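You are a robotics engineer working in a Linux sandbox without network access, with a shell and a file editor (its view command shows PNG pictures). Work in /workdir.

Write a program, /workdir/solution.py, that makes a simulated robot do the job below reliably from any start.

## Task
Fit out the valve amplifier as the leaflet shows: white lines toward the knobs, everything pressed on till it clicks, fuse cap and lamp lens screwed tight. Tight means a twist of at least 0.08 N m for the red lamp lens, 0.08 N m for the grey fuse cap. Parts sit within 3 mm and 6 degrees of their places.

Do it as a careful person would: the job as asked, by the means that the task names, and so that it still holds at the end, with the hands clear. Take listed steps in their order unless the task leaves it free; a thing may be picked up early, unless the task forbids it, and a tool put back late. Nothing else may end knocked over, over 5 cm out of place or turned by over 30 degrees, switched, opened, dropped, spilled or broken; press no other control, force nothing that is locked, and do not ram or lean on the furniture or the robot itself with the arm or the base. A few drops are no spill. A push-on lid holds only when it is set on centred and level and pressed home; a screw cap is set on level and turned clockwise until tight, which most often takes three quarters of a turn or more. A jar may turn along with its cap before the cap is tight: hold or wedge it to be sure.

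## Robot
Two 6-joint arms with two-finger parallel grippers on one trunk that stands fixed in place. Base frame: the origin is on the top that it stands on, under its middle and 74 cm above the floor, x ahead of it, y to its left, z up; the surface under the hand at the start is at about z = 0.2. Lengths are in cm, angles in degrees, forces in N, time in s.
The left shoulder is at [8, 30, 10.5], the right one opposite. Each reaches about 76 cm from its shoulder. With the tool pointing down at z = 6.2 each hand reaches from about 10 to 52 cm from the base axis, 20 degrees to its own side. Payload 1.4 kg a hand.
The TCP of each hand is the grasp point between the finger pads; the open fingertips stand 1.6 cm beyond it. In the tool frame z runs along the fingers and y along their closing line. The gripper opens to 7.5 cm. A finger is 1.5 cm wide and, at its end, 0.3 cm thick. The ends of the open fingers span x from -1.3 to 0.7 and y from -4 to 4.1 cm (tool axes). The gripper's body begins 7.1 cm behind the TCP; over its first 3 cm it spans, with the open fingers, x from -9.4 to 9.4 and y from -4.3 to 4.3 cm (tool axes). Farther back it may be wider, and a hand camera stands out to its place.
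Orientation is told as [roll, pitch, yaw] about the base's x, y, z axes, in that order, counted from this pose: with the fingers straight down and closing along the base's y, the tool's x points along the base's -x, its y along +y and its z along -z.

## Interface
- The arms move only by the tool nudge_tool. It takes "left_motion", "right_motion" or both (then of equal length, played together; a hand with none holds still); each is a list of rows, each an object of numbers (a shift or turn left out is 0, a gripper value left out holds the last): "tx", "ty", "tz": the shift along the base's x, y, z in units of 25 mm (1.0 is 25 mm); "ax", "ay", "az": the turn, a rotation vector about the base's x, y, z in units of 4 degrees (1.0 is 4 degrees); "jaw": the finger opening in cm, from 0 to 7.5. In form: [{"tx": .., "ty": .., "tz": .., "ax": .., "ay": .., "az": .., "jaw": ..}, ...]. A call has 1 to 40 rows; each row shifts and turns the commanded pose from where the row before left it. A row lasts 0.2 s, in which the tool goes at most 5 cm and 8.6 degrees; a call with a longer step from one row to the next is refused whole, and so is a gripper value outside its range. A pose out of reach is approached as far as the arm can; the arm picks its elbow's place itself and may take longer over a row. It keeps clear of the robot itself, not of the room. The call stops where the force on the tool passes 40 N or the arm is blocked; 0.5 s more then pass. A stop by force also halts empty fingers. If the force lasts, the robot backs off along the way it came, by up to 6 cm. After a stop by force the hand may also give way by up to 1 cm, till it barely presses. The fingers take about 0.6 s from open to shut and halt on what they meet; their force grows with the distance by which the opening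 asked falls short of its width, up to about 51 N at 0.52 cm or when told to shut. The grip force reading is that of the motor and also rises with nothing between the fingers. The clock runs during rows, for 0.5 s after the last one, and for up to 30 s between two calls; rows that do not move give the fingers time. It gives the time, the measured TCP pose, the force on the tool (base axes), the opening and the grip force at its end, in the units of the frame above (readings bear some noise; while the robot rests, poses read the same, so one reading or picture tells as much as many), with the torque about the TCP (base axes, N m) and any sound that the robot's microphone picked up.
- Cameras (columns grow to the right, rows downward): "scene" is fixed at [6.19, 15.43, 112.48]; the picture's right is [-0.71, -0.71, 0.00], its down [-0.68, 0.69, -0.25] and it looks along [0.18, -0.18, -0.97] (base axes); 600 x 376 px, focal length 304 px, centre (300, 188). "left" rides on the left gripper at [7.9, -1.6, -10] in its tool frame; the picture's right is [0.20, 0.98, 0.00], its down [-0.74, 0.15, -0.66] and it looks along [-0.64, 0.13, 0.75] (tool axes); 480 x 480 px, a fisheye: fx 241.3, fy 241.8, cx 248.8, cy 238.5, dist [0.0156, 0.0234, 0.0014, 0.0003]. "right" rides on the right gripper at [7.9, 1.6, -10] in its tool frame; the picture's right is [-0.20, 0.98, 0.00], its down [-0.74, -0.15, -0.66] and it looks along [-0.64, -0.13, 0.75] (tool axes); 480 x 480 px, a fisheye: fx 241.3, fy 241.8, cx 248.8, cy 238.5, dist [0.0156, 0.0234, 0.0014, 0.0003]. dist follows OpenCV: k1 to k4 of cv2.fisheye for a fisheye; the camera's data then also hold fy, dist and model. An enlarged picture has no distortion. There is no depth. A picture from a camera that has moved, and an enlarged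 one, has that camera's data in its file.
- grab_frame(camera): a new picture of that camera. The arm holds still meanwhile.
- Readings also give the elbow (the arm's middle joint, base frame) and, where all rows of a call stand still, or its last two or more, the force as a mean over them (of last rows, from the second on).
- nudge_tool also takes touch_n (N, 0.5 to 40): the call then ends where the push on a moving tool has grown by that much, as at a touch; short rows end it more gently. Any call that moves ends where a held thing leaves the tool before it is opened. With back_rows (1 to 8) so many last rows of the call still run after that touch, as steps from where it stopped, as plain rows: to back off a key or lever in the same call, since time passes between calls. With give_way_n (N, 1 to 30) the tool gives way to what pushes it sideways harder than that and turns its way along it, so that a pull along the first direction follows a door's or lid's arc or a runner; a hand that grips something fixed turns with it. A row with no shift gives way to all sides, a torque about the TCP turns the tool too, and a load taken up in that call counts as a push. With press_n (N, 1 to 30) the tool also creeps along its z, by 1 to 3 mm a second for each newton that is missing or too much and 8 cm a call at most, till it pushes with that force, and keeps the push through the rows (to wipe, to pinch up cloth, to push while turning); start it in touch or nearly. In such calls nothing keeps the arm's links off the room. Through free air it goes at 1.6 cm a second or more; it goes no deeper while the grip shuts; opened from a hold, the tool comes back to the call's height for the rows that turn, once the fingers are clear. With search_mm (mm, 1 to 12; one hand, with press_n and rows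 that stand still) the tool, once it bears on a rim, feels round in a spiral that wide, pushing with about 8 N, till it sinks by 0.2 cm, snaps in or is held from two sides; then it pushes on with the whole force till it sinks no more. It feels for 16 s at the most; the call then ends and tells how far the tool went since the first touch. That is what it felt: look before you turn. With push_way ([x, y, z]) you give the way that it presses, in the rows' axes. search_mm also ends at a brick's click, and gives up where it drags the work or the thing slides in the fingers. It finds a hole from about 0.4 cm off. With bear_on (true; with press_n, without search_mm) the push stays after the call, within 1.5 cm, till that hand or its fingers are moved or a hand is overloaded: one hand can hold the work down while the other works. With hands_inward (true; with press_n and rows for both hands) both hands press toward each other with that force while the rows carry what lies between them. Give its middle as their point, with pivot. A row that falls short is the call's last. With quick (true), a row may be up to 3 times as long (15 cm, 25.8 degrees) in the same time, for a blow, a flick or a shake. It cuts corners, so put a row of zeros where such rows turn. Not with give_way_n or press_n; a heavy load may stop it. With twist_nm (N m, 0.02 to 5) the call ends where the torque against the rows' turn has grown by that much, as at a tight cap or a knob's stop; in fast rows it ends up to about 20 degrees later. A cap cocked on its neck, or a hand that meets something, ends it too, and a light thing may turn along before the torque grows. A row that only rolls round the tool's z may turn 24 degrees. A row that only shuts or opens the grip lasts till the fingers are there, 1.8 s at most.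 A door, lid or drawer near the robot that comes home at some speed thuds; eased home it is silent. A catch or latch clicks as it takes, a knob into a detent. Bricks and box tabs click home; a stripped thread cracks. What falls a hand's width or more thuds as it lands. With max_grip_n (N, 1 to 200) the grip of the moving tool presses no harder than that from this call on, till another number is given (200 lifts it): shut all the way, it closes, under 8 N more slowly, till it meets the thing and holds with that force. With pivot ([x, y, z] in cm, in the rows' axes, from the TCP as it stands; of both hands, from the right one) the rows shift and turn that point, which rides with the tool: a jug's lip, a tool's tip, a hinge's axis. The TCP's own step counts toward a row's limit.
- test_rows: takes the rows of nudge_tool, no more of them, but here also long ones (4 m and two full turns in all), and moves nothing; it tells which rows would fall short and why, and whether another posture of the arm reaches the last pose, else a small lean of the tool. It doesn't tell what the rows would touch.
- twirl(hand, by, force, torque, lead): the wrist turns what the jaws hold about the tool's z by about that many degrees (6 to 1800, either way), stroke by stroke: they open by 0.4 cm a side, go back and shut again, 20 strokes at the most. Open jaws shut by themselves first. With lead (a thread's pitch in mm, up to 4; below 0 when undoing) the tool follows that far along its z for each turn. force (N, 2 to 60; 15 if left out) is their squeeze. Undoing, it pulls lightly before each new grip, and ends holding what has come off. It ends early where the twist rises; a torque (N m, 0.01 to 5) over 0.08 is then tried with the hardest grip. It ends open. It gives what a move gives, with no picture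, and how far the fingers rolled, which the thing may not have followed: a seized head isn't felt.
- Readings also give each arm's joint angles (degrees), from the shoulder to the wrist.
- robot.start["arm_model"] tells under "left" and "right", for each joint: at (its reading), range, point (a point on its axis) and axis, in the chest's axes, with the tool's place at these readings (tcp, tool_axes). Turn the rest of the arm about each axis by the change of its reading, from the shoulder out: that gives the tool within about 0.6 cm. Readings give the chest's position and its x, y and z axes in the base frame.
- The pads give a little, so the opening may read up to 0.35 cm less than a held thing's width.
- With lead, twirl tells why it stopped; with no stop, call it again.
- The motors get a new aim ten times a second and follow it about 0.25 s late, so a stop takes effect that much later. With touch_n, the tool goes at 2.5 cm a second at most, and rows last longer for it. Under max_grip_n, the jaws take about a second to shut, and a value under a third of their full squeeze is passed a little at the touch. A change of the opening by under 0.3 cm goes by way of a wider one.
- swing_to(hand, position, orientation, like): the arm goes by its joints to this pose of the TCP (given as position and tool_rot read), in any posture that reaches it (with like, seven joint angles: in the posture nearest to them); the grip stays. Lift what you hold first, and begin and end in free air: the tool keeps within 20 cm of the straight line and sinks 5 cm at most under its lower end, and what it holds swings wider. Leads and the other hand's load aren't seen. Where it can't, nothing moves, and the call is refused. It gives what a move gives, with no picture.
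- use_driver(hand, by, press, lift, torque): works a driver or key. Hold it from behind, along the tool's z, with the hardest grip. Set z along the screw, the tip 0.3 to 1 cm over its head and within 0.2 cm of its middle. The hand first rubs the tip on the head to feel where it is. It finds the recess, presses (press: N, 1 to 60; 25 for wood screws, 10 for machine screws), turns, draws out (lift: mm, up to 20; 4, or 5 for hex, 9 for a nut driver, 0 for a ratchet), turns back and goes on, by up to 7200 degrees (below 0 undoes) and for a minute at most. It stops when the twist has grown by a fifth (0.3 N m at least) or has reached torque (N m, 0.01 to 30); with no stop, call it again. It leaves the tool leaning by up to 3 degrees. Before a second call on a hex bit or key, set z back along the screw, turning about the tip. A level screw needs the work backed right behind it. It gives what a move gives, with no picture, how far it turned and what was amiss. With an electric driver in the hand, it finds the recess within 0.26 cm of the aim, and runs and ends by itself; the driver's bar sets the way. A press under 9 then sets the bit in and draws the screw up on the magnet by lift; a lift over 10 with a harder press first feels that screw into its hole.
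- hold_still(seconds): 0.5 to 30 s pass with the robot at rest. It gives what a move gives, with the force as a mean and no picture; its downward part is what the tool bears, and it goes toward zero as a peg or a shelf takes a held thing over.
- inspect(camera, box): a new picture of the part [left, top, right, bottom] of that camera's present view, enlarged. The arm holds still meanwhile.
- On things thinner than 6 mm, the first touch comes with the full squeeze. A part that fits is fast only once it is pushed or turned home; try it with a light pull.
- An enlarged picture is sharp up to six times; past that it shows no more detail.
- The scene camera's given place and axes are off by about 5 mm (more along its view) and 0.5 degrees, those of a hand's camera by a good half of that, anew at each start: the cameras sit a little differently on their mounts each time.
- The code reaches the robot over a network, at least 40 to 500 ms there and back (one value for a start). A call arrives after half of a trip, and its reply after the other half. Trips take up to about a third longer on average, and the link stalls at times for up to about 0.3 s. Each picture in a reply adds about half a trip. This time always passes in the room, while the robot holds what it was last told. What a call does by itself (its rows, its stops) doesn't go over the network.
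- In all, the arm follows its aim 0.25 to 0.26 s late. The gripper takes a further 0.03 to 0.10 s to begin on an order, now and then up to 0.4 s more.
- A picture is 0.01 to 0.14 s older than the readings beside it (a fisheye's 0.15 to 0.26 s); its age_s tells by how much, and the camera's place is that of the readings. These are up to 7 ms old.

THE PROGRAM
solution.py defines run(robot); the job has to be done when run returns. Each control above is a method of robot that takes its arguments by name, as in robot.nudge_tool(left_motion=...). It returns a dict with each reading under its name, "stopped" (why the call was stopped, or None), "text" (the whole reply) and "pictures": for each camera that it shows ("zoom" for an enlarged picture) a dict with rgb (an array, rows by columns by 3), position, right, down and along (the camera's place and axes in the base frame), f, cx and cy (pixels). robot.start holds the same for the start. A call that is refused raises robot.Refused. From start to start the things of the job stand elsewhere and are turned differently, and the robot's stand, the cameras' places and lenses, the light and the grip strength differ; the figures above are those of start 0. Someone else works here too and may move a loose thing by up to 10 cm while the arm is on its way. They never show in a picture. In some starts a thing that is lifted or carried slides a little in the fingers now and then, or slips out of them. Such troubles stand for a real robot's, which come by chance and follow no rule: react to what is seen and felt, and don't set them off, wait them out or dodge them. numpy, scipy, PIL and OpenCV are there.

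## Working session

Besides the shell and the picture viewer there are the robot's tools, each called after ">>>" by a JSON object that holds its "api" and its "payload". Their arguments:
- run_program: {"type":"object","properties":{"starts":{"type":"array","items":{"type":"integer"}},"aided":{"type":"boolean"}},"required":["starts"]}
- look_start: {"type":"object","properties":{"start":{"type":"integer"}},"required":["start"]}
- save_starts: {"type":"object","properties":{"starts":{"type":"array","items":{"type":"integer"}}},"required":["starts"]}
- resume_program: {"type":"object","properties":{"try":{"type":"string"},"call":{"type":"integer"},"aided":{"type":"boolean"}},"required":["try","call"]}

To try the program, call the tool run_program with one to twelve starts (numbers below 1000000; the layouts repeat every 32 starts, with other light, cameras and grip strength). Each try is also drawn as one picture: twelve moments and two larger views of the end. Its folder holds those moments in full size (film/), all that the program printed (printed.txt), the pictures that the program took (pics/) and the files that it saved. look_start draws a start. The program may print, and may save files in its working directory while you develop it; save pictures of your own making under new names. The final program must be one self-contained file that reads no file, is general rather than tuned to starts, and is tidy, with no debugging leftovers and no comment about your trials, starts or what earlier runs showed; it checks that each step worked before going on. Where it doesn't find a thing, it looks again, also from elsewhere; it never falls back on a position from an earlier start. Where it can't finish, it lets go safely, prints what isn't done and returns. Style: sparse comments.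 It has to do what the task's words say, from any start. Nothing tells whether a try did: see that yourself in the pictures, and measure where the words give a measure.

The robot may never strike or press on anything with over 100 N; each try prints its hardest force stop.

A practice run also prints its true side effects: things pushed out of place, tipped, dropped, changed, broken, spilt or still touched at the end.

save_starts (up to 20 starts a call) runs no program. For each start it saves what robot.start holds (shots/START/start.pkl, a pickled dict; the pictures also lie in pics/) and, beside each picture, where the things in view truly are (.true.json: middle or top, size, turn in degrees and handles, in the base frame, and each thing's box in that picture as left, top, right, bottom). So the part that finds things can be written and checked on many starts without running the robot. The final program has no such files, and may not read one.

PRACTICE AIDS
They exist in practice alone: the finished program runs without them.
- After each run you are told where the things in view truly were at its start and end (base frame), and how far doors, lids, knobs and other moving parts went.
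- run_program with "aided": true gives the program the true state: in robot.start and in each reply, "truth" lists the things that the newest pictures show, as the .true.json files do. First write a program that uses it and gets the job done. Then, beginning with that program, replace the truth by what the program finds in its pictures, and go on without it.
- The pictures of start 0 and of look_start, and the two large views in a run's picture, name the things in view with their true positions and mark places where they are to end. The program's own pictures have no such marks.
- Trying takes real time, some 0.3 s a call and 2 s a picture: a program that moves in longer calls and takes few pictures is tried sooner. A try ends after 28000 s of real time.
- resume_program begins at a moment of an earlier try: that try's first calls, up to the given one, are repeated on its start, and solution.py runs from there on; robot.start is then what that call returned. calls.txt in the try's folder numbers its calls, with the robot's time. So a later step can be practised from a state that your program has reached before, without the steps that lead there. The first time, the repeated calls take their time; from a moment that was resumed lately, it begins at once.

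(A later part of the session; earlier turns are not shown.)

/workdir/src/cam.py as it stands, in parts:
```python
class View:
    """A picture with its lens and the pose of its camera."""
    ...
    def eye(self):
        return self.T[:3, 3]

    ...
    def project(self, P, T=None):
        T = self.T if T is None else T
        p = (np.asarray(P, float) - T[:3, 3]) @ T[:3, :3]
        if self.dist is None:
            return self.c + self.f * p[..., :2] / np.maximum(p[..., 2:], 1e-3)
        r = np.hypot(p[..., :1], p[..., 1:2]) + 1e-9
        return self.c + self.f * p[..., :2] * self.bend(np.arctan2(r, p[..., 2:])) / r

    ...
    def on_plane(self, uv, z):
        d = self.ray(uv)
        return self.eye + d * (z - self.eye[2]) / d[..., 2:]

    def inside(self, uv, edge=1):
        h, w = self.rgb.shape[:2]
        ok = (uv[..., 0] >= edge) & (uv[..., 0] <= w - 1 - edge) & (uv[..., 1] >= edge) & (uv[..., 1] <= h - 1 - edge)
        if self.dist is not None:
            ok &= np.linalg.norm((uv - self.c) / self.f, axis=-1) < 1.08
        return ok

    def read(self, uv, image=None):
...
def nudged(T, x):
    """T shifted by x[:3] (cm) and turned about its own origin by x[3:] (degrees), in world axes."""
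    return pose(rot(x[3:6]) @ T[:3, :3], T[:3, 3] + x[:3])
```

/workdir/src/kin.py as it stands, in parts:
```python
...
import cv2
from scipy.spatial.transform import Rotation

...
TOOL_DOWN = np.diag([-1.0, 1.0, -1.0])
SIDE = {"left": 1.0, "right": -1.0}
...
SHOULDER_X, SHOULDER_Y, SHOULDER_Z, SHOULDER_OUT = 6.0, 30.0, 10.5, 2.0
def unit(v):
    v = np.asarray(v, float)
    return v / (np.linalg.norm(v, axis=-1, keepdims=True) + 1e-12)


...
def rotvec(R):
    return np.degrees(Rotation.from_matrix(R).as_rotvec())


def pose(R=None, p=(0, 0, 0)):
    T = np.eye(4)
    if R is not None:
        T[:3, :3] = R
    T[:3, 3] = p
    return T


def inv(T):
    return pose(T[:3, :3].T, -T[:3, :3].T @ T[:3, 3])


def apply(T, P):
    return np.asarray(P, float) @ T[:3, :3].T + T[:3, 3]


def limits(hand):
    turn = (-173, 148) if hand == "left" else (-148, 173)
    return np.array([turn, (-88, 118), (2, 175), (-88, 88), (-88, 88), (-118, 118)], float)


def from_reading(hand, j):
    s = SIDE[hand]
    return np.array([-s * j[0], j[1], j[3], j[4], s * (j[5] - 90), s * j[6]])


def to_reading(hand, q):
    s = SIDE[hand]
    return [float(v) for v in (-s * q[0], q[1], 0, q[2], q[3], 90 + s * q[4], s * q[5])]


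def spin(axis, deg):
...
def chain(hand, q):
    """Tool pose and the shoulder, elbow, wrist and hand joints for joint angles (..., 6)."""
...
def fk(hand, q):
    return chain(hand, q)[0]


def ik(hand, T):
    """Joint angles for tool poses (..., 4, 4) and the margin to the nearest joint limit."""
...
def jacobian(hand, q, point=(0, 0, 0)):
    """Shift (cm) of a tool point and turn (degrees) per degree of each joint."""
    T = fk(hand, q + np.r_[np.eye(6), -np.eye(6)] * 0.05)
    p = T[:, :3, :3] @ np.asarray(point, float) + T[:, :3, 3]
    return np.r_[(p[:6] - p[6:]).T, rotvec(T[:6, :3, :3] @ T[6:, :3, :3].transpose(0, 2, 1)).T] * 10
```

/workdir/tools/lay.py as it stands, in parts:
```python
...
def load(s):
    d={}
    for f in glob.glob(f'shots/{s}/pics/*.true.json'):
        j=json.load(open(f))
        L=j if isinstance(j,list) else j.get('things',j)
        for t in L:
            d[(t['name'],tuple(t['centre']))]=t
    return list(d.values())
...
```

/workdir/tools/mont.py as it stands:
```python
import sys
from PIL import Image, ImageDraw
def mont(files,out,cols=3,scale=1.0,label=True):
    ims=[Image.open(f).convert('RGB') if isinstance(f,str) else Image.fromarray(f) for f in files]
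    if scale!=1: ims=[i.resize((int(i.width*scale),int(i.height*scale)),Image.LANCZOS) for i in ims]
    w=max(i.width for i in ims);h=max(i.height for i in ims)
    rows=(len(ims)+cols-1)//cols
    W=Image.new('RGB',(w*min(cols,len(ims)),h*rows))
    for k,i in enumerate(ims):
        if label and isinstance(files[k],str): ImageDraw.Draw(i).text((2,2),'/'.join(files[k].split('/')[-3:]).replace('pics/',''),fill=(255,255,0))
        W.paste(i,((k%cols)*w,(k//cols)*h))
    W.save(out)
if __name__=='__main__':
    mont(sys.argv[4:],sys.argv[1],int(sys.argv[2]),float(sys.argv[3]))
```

View /tmp/m.png

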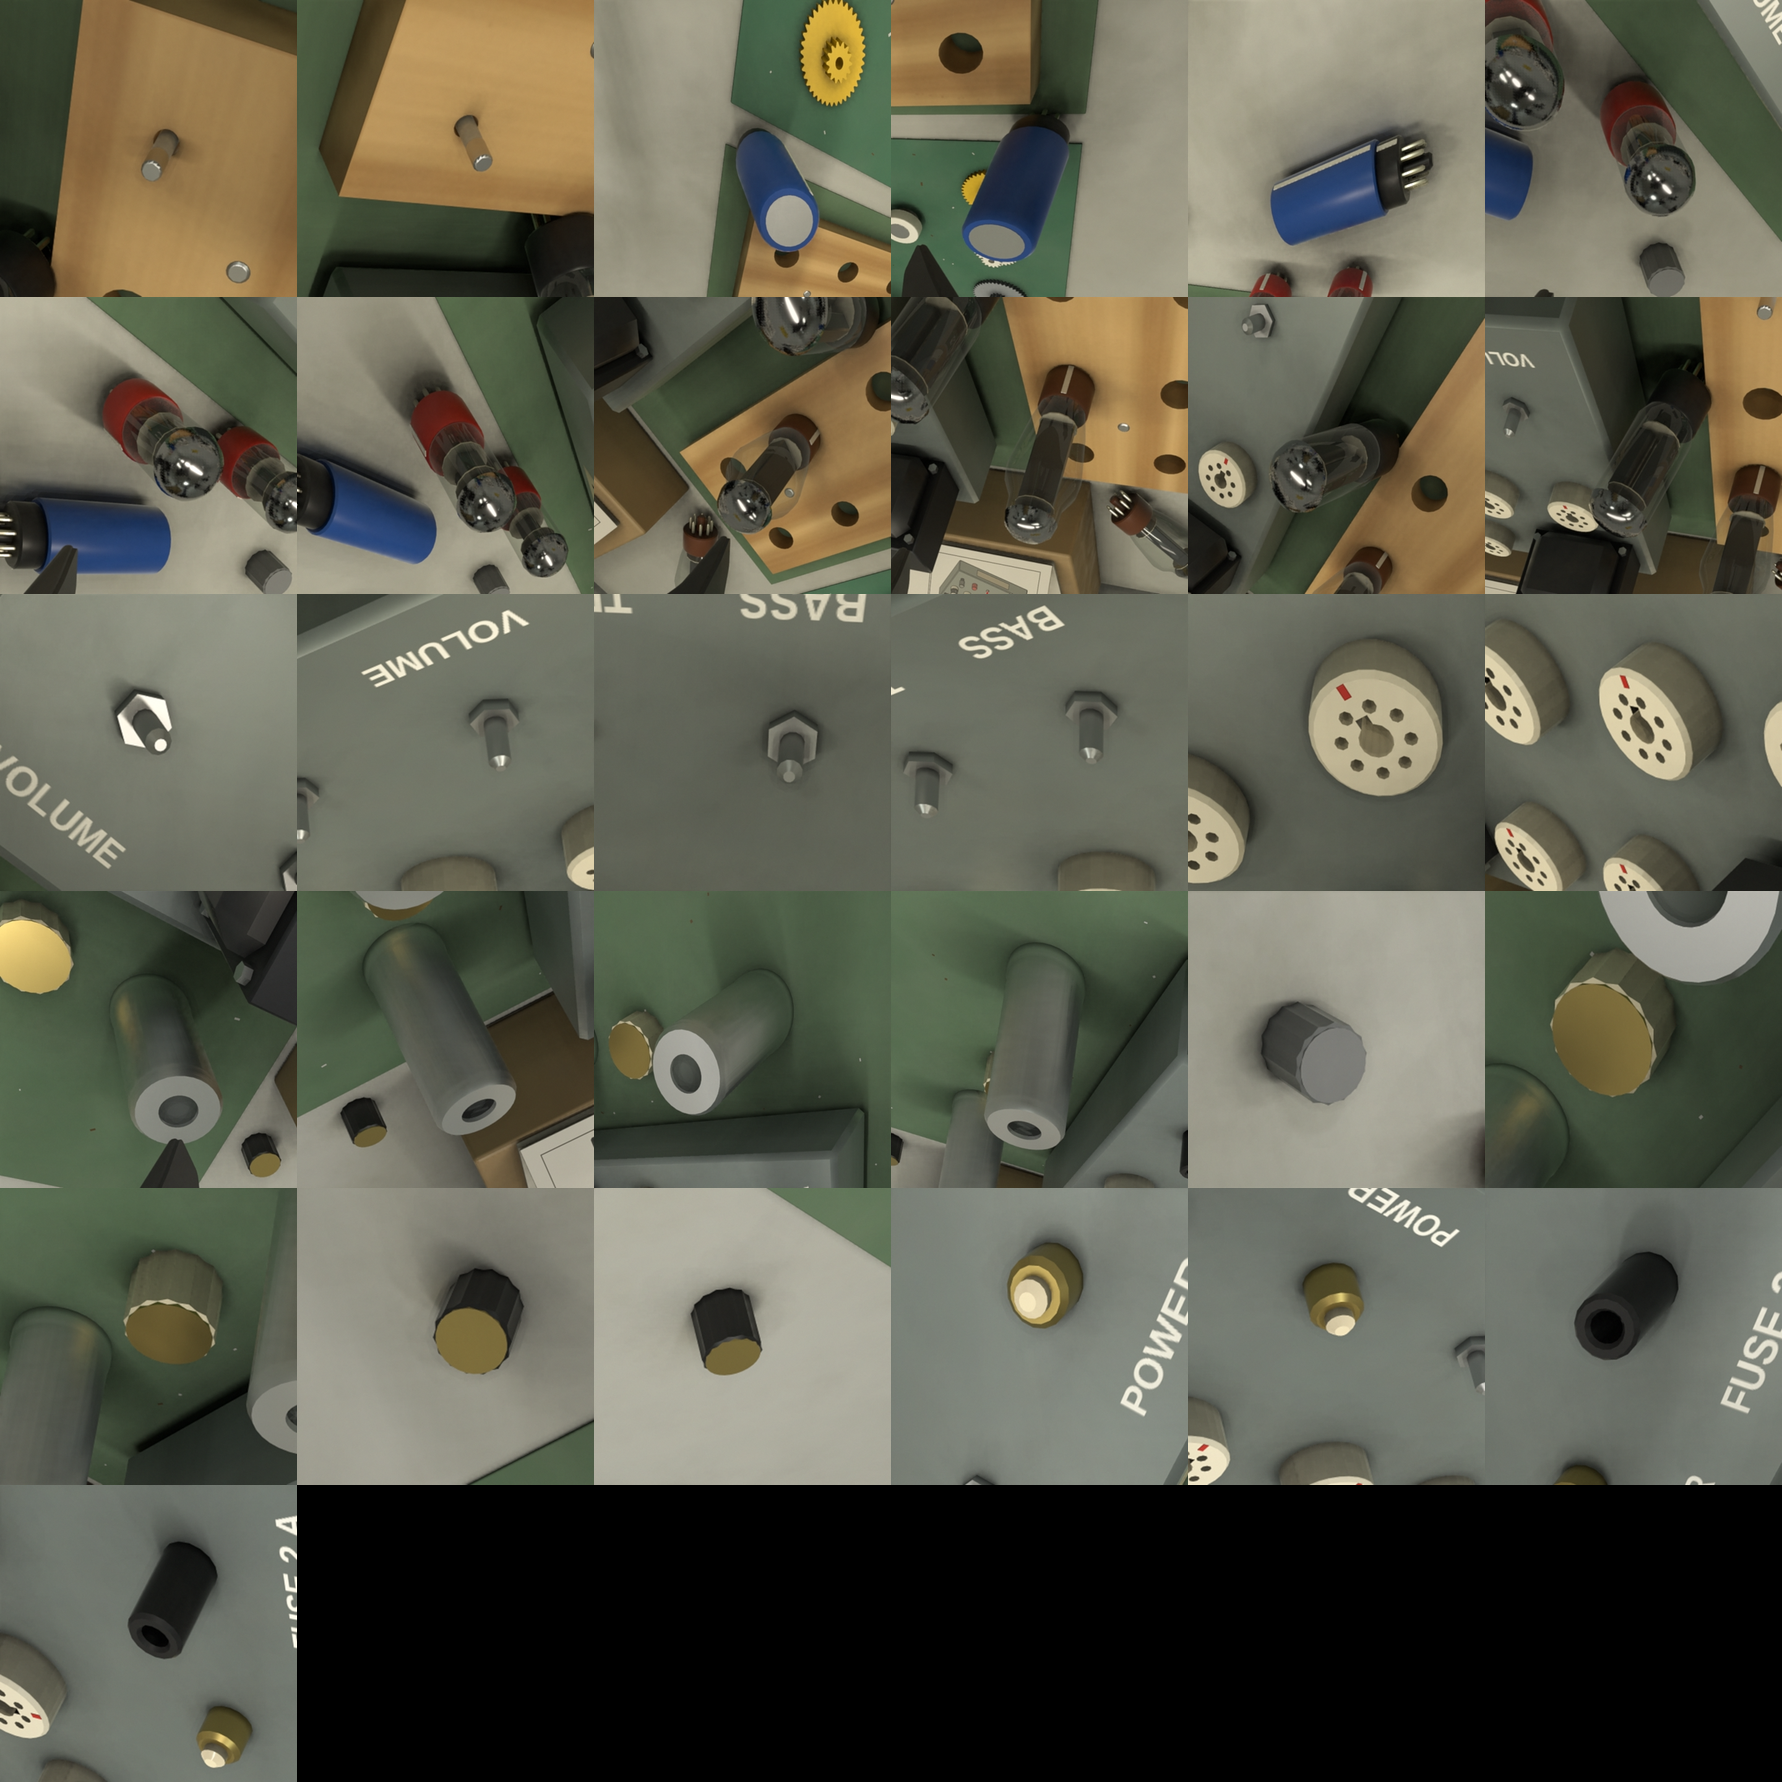

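```bash
cd /workdir && sed -i 's/^from scipy.spatial.transform import Rotation/from scipy.optimize import least_squares\nfrom scipy.spatial.transform import Rotation/' src/kin.py && cat > src/bench.py <<'EOF'


# All places are told in the bench frame: on the table under the middle of the chassis, knobs toward -x.
MAT, DECK, SOCKET_TOP, RACK_TOP = 0.2, 6.3, 7.8, 2.0
SOCKETS = np.array([(x, y, SOCKET_TOP) for x, y in
                    ((1.5, 12.6), (1.5, 6.6), (1.5, 0.2), (1.5, -6.4), (1.5, -12.6), (8.5, 3.0), (8.5, -3.0))])


def lattice(centre, half, step):
    """A level grid of points; rows run along x, columns along y."""
    gx, gy = (np.arange(-round(h / step), round(h / step) + 1) * step for h in np.broadcast_to(half, 2))
    return np.stack(np.meshgrid(gx, gy, [0.0], indexing="ij"), -1)[:, :, 0] + centre


def peak(score):
    """Offset of a map's highest point from the map's middle, in cells, and its height."""
    at = np.array(np.unravel_index(score.argmax(), score.shape))
    fine = np.zeros(2)
    if (at > 0).all() and (at < np.array(score.shape) - 1).all():
        for k, line in enumerate((score[at[0] - 1:at[0] + 2, at[1]], score[at[0], at[1] - 1:at[1] + 2])):
            fine[k] = 0.5 * (line[0] - line[2]) / (line[0] - 2 * line[1] + line[2] - 1e-9)
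    return at + fine - (np.array(score.shape) - 1) / 2, float(score.max())


def draw_socket():
    x, y, _ = np.moveaxis(lattice(0, 2.2, 0.02), -1, 0)
    r = np.hypot(x, y)
    face = np.where(r < 1.6, 1.0, 0.55)
    for a in np.radians(22.5 + 45 * np.arange(8)):
        face[np.hypot(x - 0.875 * np.cos(a), y - 0.875 * np.sin(a)) < 0.16] = 0.25
    face[(r < 0.43) | ((x < 0) & (x > -0.68) & (abs(y) < 0.16))] = 0.28
    face[(x < -1.12) & (x > -1.48) & (abs(y) < 0.1)] = 0.3
    return face.astype(np.float32)


SOCKET_FACE = draw_socket()


def match_socket(view, place, reach, step, half):
    """Pixel of the empty socket nearest to a place, and how well it matches."""
    blur = max(0.6 * step, 0.9 * np.linalg.norm(place - view.eye) / view.f[0])
    cells = (lattice(0, half, step) / 0.02 + 110).astype(np.float32)
    face = cv2.remap(cv2.GaussianBlur(SOCKET_FACE, (0, 0), blur / 0.02), cells[..., 1], cells[..., 0], cv2.INTER_LINEAR)
    seen = view.read(view.project(lattice(place, round(half / step) * step + reach, step)))[..., 1].astype(np.float32)
    off, score = peak(cv2.matchTemplate(seen, face, cv2.TM_CCOEFF_NORMED))
    uv = view.project(place + np.r_[off * step, 0])
    return uv, score * view.inside(uv, 1.2 * view.f[0] / np.linalg.norm(place - view.eye))


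def sight_sockets(view, places, reach, doubt):
    """Corrects the view's pose by the empty sockets; gives those found and their pixels."""
    first = view.T
    for reach, step, half, least in ((reach, 0.1, 2.0, 0.6), (0.8, 0.1, 1.8, 0.7), (0.25, 0.05, 1.15, 0.8)):
        uv, score = map(np.array, zip(*(match_socket(view, p, reach, step, half) for p in places)))
        ok = score > least
        if ok.sum() < 4:
            view.T = first
            return None
        pixel = step * view.f[0] / np.linalg.norm(places.mean(0) - view.eye) * min(1.0, reach / 2)
        fit = least_squares(lambda x: np.r_[(view.project(places[ok], nudged(first, x)) - uv[ok]).ravel() / pixel,
                                            x / np.repeat(doubt, 3)], np.zeros(6), loss="soft_l1")
        view.T = nudged(first, fit.x)
    ok[ok] = np.abs(fit.fun[:-6]).reshape(-1, 2).max(1) < 10
    return (places[ok], uv[ok]) if ok.sum() >= 4 else None


def guess_chassis(view):
    """Likely chassis poses in the frame of the view's pose, best first, from the pattern of pale sockets."""
    step, middle = 0.3, view.on_plane(view.c, SOCKET_TOP)
    grid = lattice(middle, 66, step)
    uv = view.project(grid)
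    grey = np.log(view.read(uv)[..., :2].mean(-1) + 10).astype(np.float32)
    r = np.linalg.norm(lattice(0, 2.7, step), axis=-1)
    disc, ring = r < 1.5, (r > 2.0) & (r < 2.7)
    spot = np.clip(cv2.filter2D(grey, -1, disc / disc.sum() - ring / ring.sum()), -0.1, 0.2) * view.inside(uv)
    found = []
    for turn in range(-60, 61, 3):
        shifts = np.round(SOCKETS @ spin(2, turn).T / step).astype(int)
        total = sum(np.roll(spot, -s[:2], (0, 1)) for s in shifts)
        off, score = peak(cv2.GaussianBlur(total, (0, 0), 1))
        found.append((score, pose(spin(2, turn), np.r_[middle[:2] + off * step, 0])))
    return [T for _, T in sorted(found, key=lambda f: -f[0])]
EOF
cat > src/room.py <<'EOF'


class Solid:
    """A box, or with one radius a cylinder about its z axis."""

    def __init__(self, T, half):
        self.T, self.half = T.astype(np.float32), np.array(half, np.float32)
        reach = np.abs(T[:3, :3]) @ self.half[[0, -2, -1]]
        self.low, self.high = T[:3, 3] - reach, T[:3, 3] + reach

    def distance(self, P):
        p = np.abs((P - self.T[:3, 3]) @ self.T[:3, :3]).T
        d = (p if len(self.half) == 3 else np.stack([np.hypot(p[0], p[1]), p[2]])) - self.half[:, None]
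        return np.sqrt((np.maximum(d, 0) ** 2).sum(0)) + np.minimum(d.max(0), 0)


def box(low, high, T=np.eye(4)):
    low, high = np.array(low, float), np.array(high, float)
    return Solid(T @ pose(p=(low + high) / 2), (high - low) / 2)


def frame(z, x=(1.0, 0.0, 0.0)):
    """Rotation with the given z axis, its x axis as near to x as can be."""
    z = unit(z)
    y = np.cross(z, x)
    y = unit(y if np.linalg.norm(y) > 1e-3 else np.cross(z, (0.3, 1.0, 0.2)))
    return np.c_[np.cross(y, z), y, z]


def rod(a, b, radius):
    a, b = np.array(a, float), np.array(b, float)
    return Solid(pose(frame(b - a), (a + b) / 2), (radius, np.linalg.norm(b - a) / 2))


def clearance(P, radii, solids, most=6.0):
    """Least distance of each set of balls (N, S, 3) from the solids."""
    P = P.astype(np.float32)
    room = np.full(len(P), most)
    low, high = (P - radii[:, None]).min(1), (P + radii[:, None]).max(1)
    for solid in solids:
        gap = np.maximum(solid.low - high, low - solid.high).max(1)
        near = np.flatnonzero((gap < room) & (room > -1))
        if len(near):
            d = solid.distance(P[near].reshape(-1, 3)).reshape(len(near), -1) - radii
            room[near] = np.minimum(room[near], d.min(1))
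    return room


FINGER = np.array([(x, r, z, r) for z, r, xs in (
    (1.4, 0.2, (-0.8, -0.2, 0.4)), (0.7, 0.27, (-1.35, -0.5, 0.35)), (0.0, 0.35, (-2.0, -0.9, 0.25)),
    (-1.0, 0.55, (-2.7, -1.3, 0.1)), (-2.2, 0.8, (-3.5, -1.8, -0.1)), (-3.8, 1.25, (-5.0, -2.8, -0.6)),
    (-5.6, 1.5, (-8.3, -6.0, -3.4, -0.8))) for x in xs])
PALM = np.array([(x, y, -7.6, 1.7) for x in (-8.2, -5.6, -3.1, -0.5) for y in (-3.1, 0.0, 3.1)]
                + [(-4.4, 0, -11, 3.5), (-4.4, 0, -14, 3.5), (-4.4, 0, -17, 4.6), (-8.5, 0, -10, 1.9)])
BOOM = np.array([(8.5, 1.7, -10.9, 2.1), (5.8, 1.3, -10.8, 1.1), (3.4, 1.0, -10.6, 1.1), (1.0, 0.6, -10.4, 1.1)])


def hand_balls(hand, jaw):
    """Balls (x, y, z, radius) that fill the gripper and its camera, in the tool frame."""
    finger = FINGER + (0, jaw / 2, 0, 0)
    return np.r_[finger, finger * (1, -1, 1, 1), PALM, BOOM * (1, -SIDE[hand], 1, 1)]


def link_balls(joints):
    """Balls along the upper arm and forearm, from the joints that chain() gives."""
    shares = np.array([(0.6, 0.4, 0, 0), (0.3, 0.7, 0, 0), (0, 1, 0, 0), (0, 0.75, 0.25, 0), (0, 0.5, 0.5, 0),
                       (0, 0.25, 0.75, 0), (0, 0, 1, 0), (0, 0, 0.5, 0.5)])
    return shares @ joints, np.array([4.5, 4.5, 7.0, 6.5, 5.5, 5.0, 5.0, 6.0])


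def chassis_solids(T):
    solids = [box((-11.5, -16, 0), (11.5, 16, DECK), T)]
    for s in (1, -1):
        solids += [box((5.5, 11 * s - 4.2, DECK), (10.5, 11 * s + 4.2, 13.2), T),
                   box((4.2, 11 * s - 3.3, DECK), (11.6, 11 * s + 3.3, 12.3), T)]
    return solids


def leaflet_solids(front, left, right):
    slope = spin(1, 34.5)
    middle = np.array([front + 1.3, (left + right) / 2, 7.0]) + slope @ (3.0, 0, 16.5)
    return [box((front, right, 0), (front + 21, left, 7.0)), Solid(pose(slope, middle), (3.2, (left - right) / 2 - 1.2, 17.5))]


def bench_solids(base):
    """The leaflet, the neighbouring workplaces and the robot's own stand."""
    solids = leaflet_solids(15.8, 22.8, -22.8) + leaflet_solids(15.5, 88, 44.6) + leaflet_solids(2.5, -53.5, -90)
    solids += [box((-12.5, 38.6, 0), (6.5, 57, 1.6)), box((9, 40.5, 0), (13, 56, 3.0)), box((-12, 57, 0), (11, 76, 5.6)),
               box((-30, -95, 0), (2, -60, 9))]
    for s in (1, -1):
        solids += [box((2.4, 30 * s - 10.1, 0), (9.6, 30 * s + 10.1, 1.0), base),
                   rod(apply(base, (6, 30 * s, 0)), apply(base, (6, 30 * s, 7)), 4.6),
                   rod(apply(base, (6, 30 * s, 7)), apply(base, (6, 30 * s, 14.5)), 6.2)]
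    return solids + [rod(apply(base, (0, 0, 0)), apply(base, (0, 0, 3)), 5.3), box((-25, -3, 0), (3, 3, 60), base)]
EOF
cat > src/arm.py <<'EOF'


class Snag(Exception):
    """A step did not go as it should."""


LAG = np.array([0.42, 1.1, 1.3, 1.25, 1.05, 0.85])  # degrees by which friction keeps a joint behind its aim
PLAY = np.array([0.16, 0.05, 0.03, 0.04, 0.11, 0.09])
STIFFNESS = np.radians([80, 80, 80, 10, 10, 10])  # N m a degree
ERROR_SPREAD = np.r_[1.0, 0.6, 0.6, 3, 3, 3, [0.3] * 3, [0.2] * 3, [1.2] * 3, 0.7, 0.7, 0.01]


def read_pose(reply, hand):
    R = Rotation.from_euler("xyz", reply[hand + "_tool_rot"], degrees=True).as_matrix()
    return pose(R @ TOOL_DOWN, reply[hand + "_position"])


def difference(A, B):
    """Shift and turn that lead from pose A to pose B."""
    return np.concatenate([B[..., :3, 3] - A[..., :3, 3], rotvec(B[..., :3, :3] @ np.swapaxes(A[..., :3, :3], -1, -2))], -1)


class Arm:
    """One arm: what its readings say, where it truly is, and how to move it."""

    def __init__(self, robot, hand):
        self.robot, self.hand = robot, hand
        self.lens = View(robot.start["pictures"][hand])
        self.told_mount = inv(read_pose(robot.start, hand)) @ self.lens.told
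        self.stand = np.eye(4)
        self.sights = []
        self.jaw = 7.5
        self.load = np.zeros((0, 4))
        self.note(robot.start)
        self.aim, self.adrift = self.q.copy(), True
        self.set_error(np.zeros(18))

    def note(self, reply):
        hand = self.hand
        self.reply, self.gap = reply, reply[hand + "_finger_gap"]
        q = from_reading(hand, reply[hand + "_joint angles"])
        weight = np.repeat([2.0, 1.0], 3)
        miss = difference(fk(hand, q), read_pose(reply, hand)) * weight
        self.q = q + np.linalg.lstsq(np.r_[jacobian(hand, q) * weight[:, None], np.eye(6)], np.r_[miss, np.zeros(6)], rcond=None)[0]
        return reply

    def set_error(self, x):
        self.error, self.offset = x, x[:6]
        self.mount = nudged(self.told_mount, x[6:12])
        foot = pose(p=(SHOULDER_X, SIDE[self.hand] * SHOULDER_Y, SHOULDER_Z))
        self.base = self.stand @ nudged(foot, x[12:]) @ inv(foot)

    @property
    def links(self):
        """Joint angles on the far side of the gears' play."""
        return self.q - PLAY * np.clip((self.aim - self.q) / LAG * 1.2, -1, 1)

    def pose_at(self, q):
        return self.base @ fk(self.hand, q + self.offset)

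    @property
    def tool(self):
        return self.pose_at(self.links)

    def joints_for(self, T):
        q, margin = ik(self.hand, inv(self.base) @ T)
        q, span = q - self.offset, limits(self.hand)
        return q, np.minimum(margin + 2, np.minimum(q - span[:, 0], span[:, 1] - q).min(-1))

    def learn(self, view, places):
        """Refits the arm's errors with one more view whose true pose is known from the given landmarks."""
        seen = view.project(places).ravel()
        J = np.stack([view.project(places, nudged(view.T, d)).ravel() - seen for d in np.eye(6) * 0.01], 1) / 0.01
        spread = np.linalg.inv(J.T @ J / 0.08 ** 2 + np.eye(6) * 0.01) + np.diag(np.repeat([0.03, 0.07], 3) ** 2)
        self.sights.append((self.links, view.T, np.linalg.inv(np.linalg.cholesky(spread))))
        q, T, white = map(np.array, zip(*self.sights))

        def misfit(x):
            self.set_error(x)
            return np.r_[(white @ difference(T, self.pose_at(q) @ self.mount)[..., None]).ravel(), x / ERROR_SPREAD]
        self.set_error(least_squares(misfit, self.error, loss="soft_l1", f_scale=2.0, x_scale=ERROR_SPREAD).x)

    def balls(self, q, jaw=None, load=None):
        T, joints = chain(self.hand, q + self.offset)
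        T = self.base @ T
        own = np.r_[hand_balls(self.hand, self.jaw if jaw is None else jaw), self.load if load is None else load]
        centres, radii = link_balls(apply(self.base, joints))
        return np.concatenate([own[:, :3] @ T[:, :3, :3].transpose(0, 2, 1) + T[:, None, :3, 3], centres], 1), np.r_[own[:, 3], radii]

    def solids(self):
        T, joints = chain(self.hand, self.q + self.offset)
        joints = apply(self.base, joints)
        return [rod(a, b, 7.0) for a, b in zip(joints, joints[1:])] + [box((-10, -7, -22), (10, 7, 2), self.base @ T)]

    def look(self, place=None, half=None):
        """A picture of the hand camera: all of it, or enlarged about a place."""
        T = self.tool @ self.mount
        if place is None:
            return View(self.robot.grab_frame(camera=self.hand)["pictures"][self.hand], T)
        uv = self.lens.project(place, T)
        size = float(np.clip(self.lens.f[0] * math.atan2(half, np.linalg.norm(place - T[:3, 3])), 40, 170))
        uv = np.clip(uv, size, 480 - size)
        frame_box = [float(v) for v in np.r_[uv - size, uv + size]]
        return View(self.robot.inspect(camera=self.hand, box=frame_box)["pictures"]["zoom"], T)

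    def follow(self, aims, jaw=None, **options):
        """Plays joint aims as rows, one a row; tells whether all of them ran."""
        for at in range(0, len(aims), 40):
            part = np.array(aims[at:at + 40])
            T = fk(self.hand, np.r_[[self.aim], part])
            steps = difference(T[:-1], T[1:]) / np.repeat([2.5, 4.0], 3)
            rows = [dict(zip(("tx", "ty", "tz", "ax", "ay", "az"), map(float, step))) for step in steps]
            if jaw is not None:
                rows[0]["jaw"] = self.jaw = float(np.clip(jaw, 0, 7.5))
            reply = self.note(self.robot.nudge_tool(**{self.hand + "_motion": rows}, **options))
            self.aim = part[-1]
            if reply["stopped"] or "out of reach" in reply["text"]:
                self.aim, self.adrift = self.q.copy(), True
                return False
        return True

    def wait(self, rows=1, jaw=None, **options):
        return self.follow([self.aim] * rows, jaw, **options)

    def anchor(self):
        """Gives the motors a known aim again after a call that ended on its own."""
        T = fk(self.hand, self.q)
        angles = Rotation.from_matrix(T[:3, :3] @ TOOL_DOWN).as_euler("xyz", degrees=True)
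        aim = self.q.copy()
        try:
            self.note(self.robot.swing_to(hand=self.hand, position=[float(v) for v in T[:3, 3]],
                                          orientation=[float(v) for v in angles], like=to_reading(self.hand, aim)))
            self.aim, self.adrift = aim, bool(self.reply["stopped"])
        except self.robot.Refused:
            pass

    def spaced(self, path, pace, turn):
        """Joint aims along a path, so spaced that no row exceeds the pace (cm) or the turn (degrees)."""
        aims = []
        for a, b in zip(path, path[1:]):
            fine = np.linspace(a, b, 41)
            T = fk(self.hand, fine)
            d = difference(T[:-1], T[1:])
            rows = np.maximum(np.linalg.norm(d[:, :3], axis=1) / pace, np.linalg.norm(d[:, 3:], axis=1) / turn)
            rows = np.r_[0, np.cumsum(np.maximum(rows, np.abs(b - a).max() / 40 / (1.5 * turn)) + 1e-9)]
            marks = np.interp(np.linspace(0, rows[-1], math.ceil(rows[-1]) + 1)[1:], rows, np.linspace(0, 1, 41))
            aims += [a + m * (b - a) for m in marks]
        return aims

    def travel(self, path, jaw=None):
        if self.adrift:
            self.anchor()
        way = path[-1] - path[-2]
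        end = path[-1] + LAG * np.clip(way, -0.8, 0.8)
        if not self.follow(self.spaced([self.aim] + list(path[1:-1]) + [end], 4.2, 8.2), jaw):
            raise Snag("the %s arm was stopped on its way" % self.hand)

    def line(self, A, B, pace, turn=3.0):
        """Joint angles along the straight way between two tool poses."""
        d = difference(A, B)
        count = max(1, math.ceil(np.linalg.norm(d[:3]) / pace), math.ceil(np.linalg.norm(d[3:]) / turn))
        q, margin = self.joints_for(np.array([nudged(A, d * k / count) for k in range(count + 1)]))
        if margin[1:].min() < -0.5:
            raise Snag("out of the %s arm's reach" % self.hand)
        return q

    def lead(self, q):
        """Aims that make the joints pass through the angles q[1:] in spite of their friction."""
        ahead = np.clip(self.aim - self.q, -LAG * 1.3, LAG * 1.3)
        aims, span, rest = [], limits(self.hand), q[0].copy()
        for b in q[1:]:
            moving = np.abs(b - rest) > 0.08
            ahead = np.where(moving, np.sign(b - rest) * (LAG * 0.85 + PLAY), ahead)
            rest = np.where(moving, b, rest)
            aims.append(np.clip(b + ahead, span[:, 0], span[:, 1]))
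        return aims

    def glide(self, T, pace=1.0, **options):
        return self.follow(self.lead(self.line(self.tool, T, pace)), **options)
EOF
cat > src/route.py <<'EOF'


RAISED = np.array([0.0, -15.0, 80.0, 65.0, 0.0, 0.0])
EFFORT = np.array([0.7, 0.7, 0.6, 0.45, 0.4, 0.35])  # about the cm that a degree of each joint moves the hand


def route(start, goal, room_at, rng):
    """A joint path that keeps clear of everything; room_at gives the clearance of postures."""
    ends = np.array([start, goal])
    tight = np.minimum(room_at(ends) - 0.25, 3.0)

    def length(a, b):
        return np.linalg.norm((b - a) * EFFORT, axis=-1)

    def free(a, b):
        q = np.linspace(a, b, int(length(a, b) / 1.3) + 2)
        need = np.minimum((tight + 0.12 * length(q[:, None], ends)).min(1), 3.0)
        return all((room_at(q[k::4]) >= need[k::4]).all() for k in (2, 0)) and (room_at(q[1::2]) >= need[1::2]).all()

    def shortened(path):
        for k in range(len(path) - 1, 1, -1):
            if free(path[0], path[k]):
                return [path[0]] + shortened(path[k:])
        return path if len(path) < 3 else [path[0]] + shortened(path[1:])

    def raised(q, share):
        return q + (RAISED - q) * share * np.array([0, 1, 1, 1, 0.7, 0])

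    if free(start, goal):
        return [start, goal]
    for share in (0.25, 0.5, 0.75, 1.0):
        path = [start, raised(start, share), raised(goal, share), goal]
        if all(free(path[k], path[k + 1]) for k in (1, 0, 2)):
            return shortened(path)
    trees = [[(start, None)], [(goal, None)]]
    for _ in range(500):
        via = raised(start + (goal - start) * rng.uniform(-0.1, 1.1, 6), rng.uniform(0, 1)) + rng.normal(0, 10, 6)
        via = np.clip(via, (-140, -40, 35, -80, -80, -112), (140, 100, 165, 84, 80, 112))
        reached = []
        for tree in trees:
            node = min(tree, key=lambda n: length(n[0], via))
            if free(node[0], via):
                tree.append((via, node))
                reached.append(tree[-1])
            else:
                step = node[0] + (via - node[0]) * min(0.5, 6 / length(node[0], via))
                if free(node[0], step):
                    tree.append((step, node))
        if len(reached) == 2:
            halves = [[], []]
            for half, node in zip(halves, reached):
                while node:
                    half.append(node[0])
                    node = node[1]
            return shortened(halves[0][::-1] + halves[1][1:])
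    raise Snag("no clear way for the arm")
EOF
cat > exp/dev.py <<'EOF'


import time, pickle, builtins, os, sys, traceback
np.set_printoptions(precision=2,suppress=True,linewidth=220)
def log(*a):
    with open('log.txt','a') as f: builtins.print('[%d %.0fs p%d]'%(DEV['n'],DEV['clock'],DEV['pics']),*a,file=f)
DEV={'n':0,'clock':0,'pics':0,'truth':{},'t0':time.time()}
class Spy:
    def __init__(self,robot):
        self.r=robot;self.start=robot.start;self.Refused=robot.Refused
        DEV['last']=robot.start.get('truth')
    def __getattr__(self,k):
        def f(**kw):
            DEV['n']+=1
            try: r=getattr(self.r,k)(**kw)
            except self.Refused as e: log('REFUSED',k,e);raise
            DEV['clock']=r.get('clock',DEV['clock']);DEV['pics']+=len(r['pictures'])
            if r['pictures']: DEV['last']=r.get('truth')
            else:
                x=[l for l in r['text'].split('\n') if not l.startswith(('clock','left_','right_','chest'))]
                if x or r['stopped']: log('  TEXT',k,r['stopped'],x)
            return r
        return f
EOF
cat > exp/e6.py <<'EOF'


def tool(p, az=0, tilt=0, roll=0):
    return pose(spin(2, az) @ spin(1, -tilt) @ spin(2, roll) @ TOOL_DOWN, p)

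class Job:
    def __init__(self,robot):
        self.robot=robot
        self.arms={h:Arm(robot,h) for h in SIDE}
        self.rng=np.random.default_rng(1)
        self.scene=View(robot.start['pictures']['scene'])
        self.loose=[]
    def scene_look(self,place=None,half=None):
        s=self.scene
        if place is None: return View(self.robot.grab_frame(camera='scene')['pictures']['scene'],s.T)
        h,w=s.rgb.shape[:2]
        k=np.clip(half*s.f[0]/np.linalg.norm(place-s.eye),h/12,h/2)*np.array([w/h,1])
        uv=np.clip(s.project(place),k,np.array([w,h])-k)
        return View(self.robot.inspect(camera='scene',box=[float(v) for v in np.r_[uv-k,uv+k]])['pictures']['zoom'],s.T)
    def room(self,arm,q,skip=(),**kw):
        P,r=arm.balls(q,**kw)
        other=[a for a in self.arms.values() if a is not arm][0]
        return np.minimum(clearance(P,r,self.fixed+self.loose+other.solids()),(P[...,2]-r).min(1)-MAT) if len(q) else np.zeros(0)
    def go(self,arm,q,jaw=None):
        t=time.process_time();path=route(arm.q,q,lambda q:self.room(arm,q),self.rng)
        log('go',arm.hand,q,len(path),'cpu %.2f'%(time.process_time()-t));arm.travel(path,jaw)
    def park(self,arm):
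        self.go(arm,RAISED+[SIDE[arm.hand]*75,0,0,0,0,0])
    def setup(self):
        for arm in self.arms.values():
            q=ik(arm.hand,nudged(fk(arm.hand,arm.q),np.array([0,0,12,0,-24,0])))[0]
            arm.travel([arm.q,q,RAISED,RAISED+[SIDE[arm.hand]*75,0,0,0,0,0]])
        whole=self.scene_look()
        T=guess_chassis(whole)[0];log('guess',T[:3,3],rotvec(T[:3,:3]))
        self.scene.T=inv(T)@self.scene.told
        v=self.scene_look(np.array([2,0,7.8]),15)
        told=v.T
        S,uv=sight_sockets(v,SOCKETS,2.0,(3,3))
        def place(x): return nudged(pose(spin(2,x[8]),[x[6],x[7],0])@told,x)
        x=least_squares(lambda x:np.r_[(v.project(S,place(x))-uv).ravel()/0.1,x/[.5,.5,.8,.4,.4,.4,20,20,20]],np.zeros(9)).x
        self.scene.T=place(x);stand=pose(spin(2,x[8]),[x[6],x[7],0])@inv(T)
        log('scene',x,len(S),(v.project(S,place(x))-uv).std(),'chassis',inv(stand)[:3,3],rotvec(stand[:3,:3]))
        self.fixed=bench_solids(stand)+chassis_solids(np.eye(4))
        self.loose=[box((-40,-70,0),(35,70,12.5))]
        for arm in self.arms.values():
            arm.stand=stand;arm.set_error(arm.error)
    def calibrate(self,arm,count=8):
        rng=self.rng;N=6000
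        T=np.zeros((N,4,4));T[:,3,3]=1
        T[:,:3,:3]=spin(2,rng.uniform(-180,180,N))@spin(1,-rng.uniform(0,55,N))@spin(2,rng.uniform(-120,120,N))@TOOL_DOWN
        T[:,:3,3]=rng.uniform((-16,-22,16),(9,22,25),(N,3))
        q,m=arm.joints_for(T);C=T@arm.mount
        d=unit((SOCKETS-C[:,None,:3,3])@T[:,:3,:3])
        seen=(d@arm.mount[:3,2]>0.62)&(d[...,0]>-0.42)&(unit(C[:,None,:3,3]-SOCKETS)[...,2]>0.6)
        ok=(m>6)&(seen.sum(1)>=6)&(C[:,0,3]<6)
        q=q[ok];q=q[self.room(arm,q)>3];log('cal cands',len(q))
        pick=[np.argmin(np.abs(q-np.median(q,0)).sum(1))]
        for _ in range(count-1):
            pick.append(np.argmax(np.min([np.linalg.norm((q-q[k])/q.std(0),axis=1) for k in pick],0)))
        todo=list(q[pick[1:]]);nxt=q[pick[0]]
        while True:
            self.go(arm,nxt);arm.wait(2)
            v=arm.look();T0=v.T;o=sight_sockets(v,SOCKETS,2.8,(1.5,4))
            if o:
                A=v.T@inv(T0);log(' sight',len(o[0]),'miss',apply(A,SOCKETS.mean(0))-SOCKETS.mean(0),rotvec(A[:3,:3]),'lag',arm.aim-arm.q)
                arm.learn(v,o[0])
            if not todo: break
            nxt=todo.pop(np.argmin([np.linalg.norm((t-arm.q)*EFFORT) for t in todo]))
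        log('error',arm.error)
EOF
cat > exp/r6.py <<'EOF'

def run(robot):
    robot=Spy(robot);job=Job(robot);job.setup();L=[]
    for arm in job.arms.values():
        job.calibrate(arm)
        q0=arm.joints_for(tool([-4,6*SIDE[arm.hand],19],-35*SIDE[arm.hand],35))[0]
        job.go(arm,q0)
        rng=np.random.default_rng(0)
        s=np.array([1,-1,1,1,-1,1.])
        for step,n in ((0.08,30),(-0.16,26)):
            for k in range(n):
                arm.follow([arm.aim+s*step*[.5,1,1,1,1,1]]);L.append((arm.hand,arm.aim-q0,arm.q-q0))
        job.park(arm)
    pickle.dump(L,open('log.pkl','wb'))
EOF
cat src/kin.py src/cam.py src/bench.py src/room.py src/arm.py src/route.py exp/dev.py exp/e6.py > /tmp/lib1.py; cat /tmp/lib1.py exp/r6.py > solution.py
python3 - <<'EOF'
import sys,pickle,time; sys.path+=['/tmp','tools']
from lib1 import *
for s in range(32):
    if s==23: continue
    st=pickle.load(open(f'shots/{s}/start.pkl','rb'));v=View(st['pictures']['scene']);t=time.time()
    T=guess_chassis(v)[0];print(s,T[:2,3],round(rotvec(T[:3,:3])[2]),end=' | ')
print(time.time()-t)
EOF
```

```text
0 [32.8  -8.07] 0 | 1 [ 34.55 -13.7 ] 0 | 2 [34.69 -2.41] 0 | 3 [ 34.12 -11.98] 0 | 4 [ 33.46 -13.12] 0 | 5 [34.43  3.76] 0 | 6 [ 33.19 -22.56] -6 | 7 [39.01 33.37] -39 | 8 [33.4  -2.28] 0 | 9 [ 33.69 -22.62] 0 | 10 [34.12  2.72] 0 | 11 [35.22 -7.01] 0 | 12 [34.01 -1.43] 0 | 13 [ 33.79 -22.43] 0 | 14 [ 35.32 -11.33] 0 | 15 [ 33.67 -22.99] 0 | 16 [34.1  -3.51] 0 | 17 [33.37 -7.94] 0 | 18 [35.68 -9.46] 9 | 19 [ 33.96 -22.83] 0 | 20 [33.6  -1.64] 0 | 21 [34.96 -7.7 ] 0 | 22 [ -8.08 -29.35] 0 | 24 [33.01  2.73] 0 | 25 [34.27 -2.88] 0 | 26 [ 50.12 -10.12] 0 | 27 [ 33.03 -23.54] 0 | 28 [35.03 -8.02] 0 | 29 [34.18 -2.87] 0 | 30 [ 34.39 -11.72] 0 | 31 [ 33.71 -12.38] 0 | 0.04913640022277832
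```

>>> {"api": "run_program", "payload": {"starts": [8,13], "aided": true}}

```text
start 8: the program crashed; ended at 10 s after 6 calls; force stops 0; side effects: none; picture: runs/012_start8/film.png
truly, at the start (base frame, cm): white cartridge fuse middle [25.4, 20.5, 1.8], turned 90.0 degrees; blue can capacitor middle [12.7, 11.2, 4.5], turned 15.0 degrees; blue can capacitor middle [31.8, 20.5, 5.0], turned -72.0 degrees; small red valve middle [53.2, 22.1, 3.9], turned 167.0 degrees; small red valve middle [35.2, 34.2, 4.1], turned -101.0 degrees; screening can middle [21.8, -31.7, 4.4], turned 157.0 degrees; screening can middle [59.6, -30.3, 4.3], turned -30.0 degrees; big brown valve middle [44.6, 26.9, 6.4], turned -78.0 degrees; big brown valve middle [43.2, 34.5, 2.5], turned 165.0 degrees; tall black valve middle [28.1, 38.1, 1.8], turned -7.0 degrees; grey fuse cap middle [18.5, -10.5, 1.2], turned 7.0 degrees; red lamp lens middle [18.8, -20.9, 1.0], turned -13.0 degrees; big cream knob middle [29.1, -22.5, 1.2], turned 124.0 degrees; small black knob middle [39.7, -30.6, 1.2], turned 111.0 degrees; small black knob middle [11.2, -12.3, 1.0], turned -180.0 degrees; clamp bridge middle [39.1, 44.5, 0.6], turned -94.0 degrees
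truly, at the end (base frame, cm): white cartridge fuse middle [25.4, 20.5, 1.8], turned 90.0 degrees; blue can capacitor middle [12.7, 11.2, 4.5], turned 15.0 degrees; blue can capacitor middle [31.8, 20.5, 5.0], turned -72.0 degrees; small red valve middle [53.2, 22.1, 3.9], turned 167.0 degrees; small red valve middle [35.2, 34.2, 4.1], turned -101.0 degrees; screening can middle [21.8, -31.7, 4.4], turned 157.0 degrees; screening can middle [59.6, -30.3, 4.3], turned -30.0 degrees; big brown valve middle [44.6, 26.9, 6.4], turned -78.0 degrees; big brown valve middle [43.2, 34.5, 2.5], turned 165.0 degrees; tall black valve middle [28.1, 38.1, 1.8], turned -7.0 degrees; grey fuse cap middle [18.5, -10.5, 1.2], turned 7.0 degrees; red lamp lens middle [18.8, -20.9, 1.0], turned -13.0 degrees; big cream knob middle [29.1, -22.5, 1.2], turned 124.0 degrees; small black knob middle [39.7, -30.6, 1.2], turned 111.0 degrees; small black knob middle [11.2, -12.3, 1.0], turned -180.0 degrees; green plug middle [10.7, -60.3, 0.8], turned 90.0 degrees
  return _methods._mean(a, axis=axis, dtype=dtype,
  ret = um.true_divide(
Traceback (most recent call last):
  File "solution.py", line 687, in run
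    job.calibrate(arm)
    ~~~~~~~~~~~~~^^^^^
  File "solution.py", line 670, in calibrate
    pick=[np.argmin(np.abs(q-np.median(q,0)).sum(1))]
          ~~~~~~~~~^^^^^^^^^^^^^^^^^^^^^^^^^^^^^^^^^
ValueError: attempt to get argmin of an empty sequence

start 13: the program crashed; ended at 8 s after 4 calls; force stops 0; side effects: none; picture: runs/012_start13/film.png
truly, at the start (base frame, cm): blue can capacitor middle [11.7, 8.1, 4.5], turned 120.0 degrees; blue can capacitor middle [31.8, 0.5, 5.0], turned -72.0 degrees; small red valve middle [42.7, 14.1, 1.6], turned 165.0 degrees; small red valve middle [38.0, 15.3, 1.7], turned -159.0 degrees; screening can middle [35.3, -63.2, 4.4], turned 175.0 degrees; screening can middle [40.5, -42.3, 4.4], turned 77.0 degrees; big brown valve middle [50.4, 14.6, 2.0], turned -71.0 degrees; big brown valve middle [54.5, 3.7, 2.0], turned -105.0 degrees; tall black valve middle [44.6, 0.5, 5.6], turned -106.0 degrees; grey fuse cap middle [38.4, -50.6, 1.3], turned -46.0 degrees; red lamp lens middle [26.7, -48.7, 1.1], turned 112.0 degrees; big cream knob middle [17.5, -37.1, 1.0], turned 107.0 degrees; small black knob middle [49.8, -60.0, 1.0], turned 103.0 degrees; small black knob middle [18.3, -51.4, 1.0], turned 176.0 degrees; clamp bridge middle [38.0, 25.9, 0.6], turned -89.0 degrees; front bezel middle [46.0, 24.5, 1.6], turned -88.0 degrees
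truly, at the end (base frame, cm): blue can capacitor middle [11.7, 8.1, 4.5], turned 120.0 degrees; blue can capacitor middle [31.8, 0.5, 5.0], turned -72.0 degrees; small red valve middle [42.7, 14.1, 1.6], turned 165.0 degrees; small red valve middle [38.0, 15.3, 1.7], turned -159.0 degrees; screening can middle [35.3, -63.2, 4.4], turned 175.0 degrees; screening can middle [40.5, -42.3, 4.4], turned 77.0 degrees; big brown valve middle [50.4, 14.6, 2.0], turned -71.0 degrees; big brown valve middle [54.5, 3.7, 2.0], turned -105.0 degrees; tall black valve middle [44.6, 0.5, 5.6], turned -106.0 degrees; grey fuse cap middle [38.4, -50.6, 1.3], turned -46.0 degrees; red lamp lens middle [26.7, -48.7, 1.1], turned 112.0 degrees; big cream knob middle [17.5, -37.1, 1.0], turned 107.0 degrees; small black knob middle [49.8, -60.0, 1.0], turned 103.0 degrees; small black knob middle [18.3, -51.4, 1.0], turned 176.0 degrees; black test lead middle [20.1, -64.5, 0.4]; black plug middle [10.7, -62.7, 0.8], turned 90.0 degrees
Traceback (most recent call last):
  File "solution.py", line 685, in run
    robot=Spy(robot);job=Job(robot);job.setup();L=[]
                                    ~~~~~~~~~^^
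  File "solution.py", line 645, in setup
    arm.travel([arm.q,q,RAISED,RAISED+[SIDE[arm.hand]*75,0,0,0,0,0]])
    ~~~~~~~~~~^^^^^^^^^^^^^^^^^^^^^^^^^^^^^^^^^^^^^^^^^^^^^^^^^^^^^^^
  File "solution.py", line 511, in travel
    raise Snag("the %s arm was stopped on its way" % self.hand)
<run_path>.Snag: the right arm was stopped on its way
```

```bash
cd /workdir && cat runs/012_start*/log.txt; cat runs/012_start13/calls.txt | cut -c1-300; python3 tools/mont.py /tmp/m.png 2 1 runs/012_start8/pics/*scene.png runs/012_start8/pics/*zoom.png
```

```text
[2 5s p0]   TEXT nudge_tool None ["left joints allow a turn about the tool's z of: [120.0, -120.0]"]
[4 8s p0]   TEXT nudge_tool None ['right hand out of reach, approached as far as the arm can: row 3 (row 3: joint 4 at its end (1 is at the shoulder); short by 3.3 cm and 6.0 degrees)', "right joints allow a turn about the tool's z of: [40.0, -50.0]"]
[2 5s p0]   TEXT nudge_tool None ["left joints allow a turn about the tool's z of: [120.0, -120.0]"]
[4 10s p0]   TEXT nudge_tool None ["right joints allow a turn about the tool's z of: [120.0, -120.0]"]
[5 10s p1] guess [33.41 -2.27  0.  ] [0. 0. 0.]
[6 10s p2] scene [-0.    0.    0.86 -0.07 -0.42  0.   -1.16  0.01 -0.09] 7 0.009884420078292187 chassis [34.56 -2.28  0.  ] [ 0.    0.   -0.09]
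[6 10s p2] cal cands 0
1 0.9 s swing_to
2 5.0 s nudge_tool
3 6.0 s swing_to
4 7.5 s nudge_tool
```

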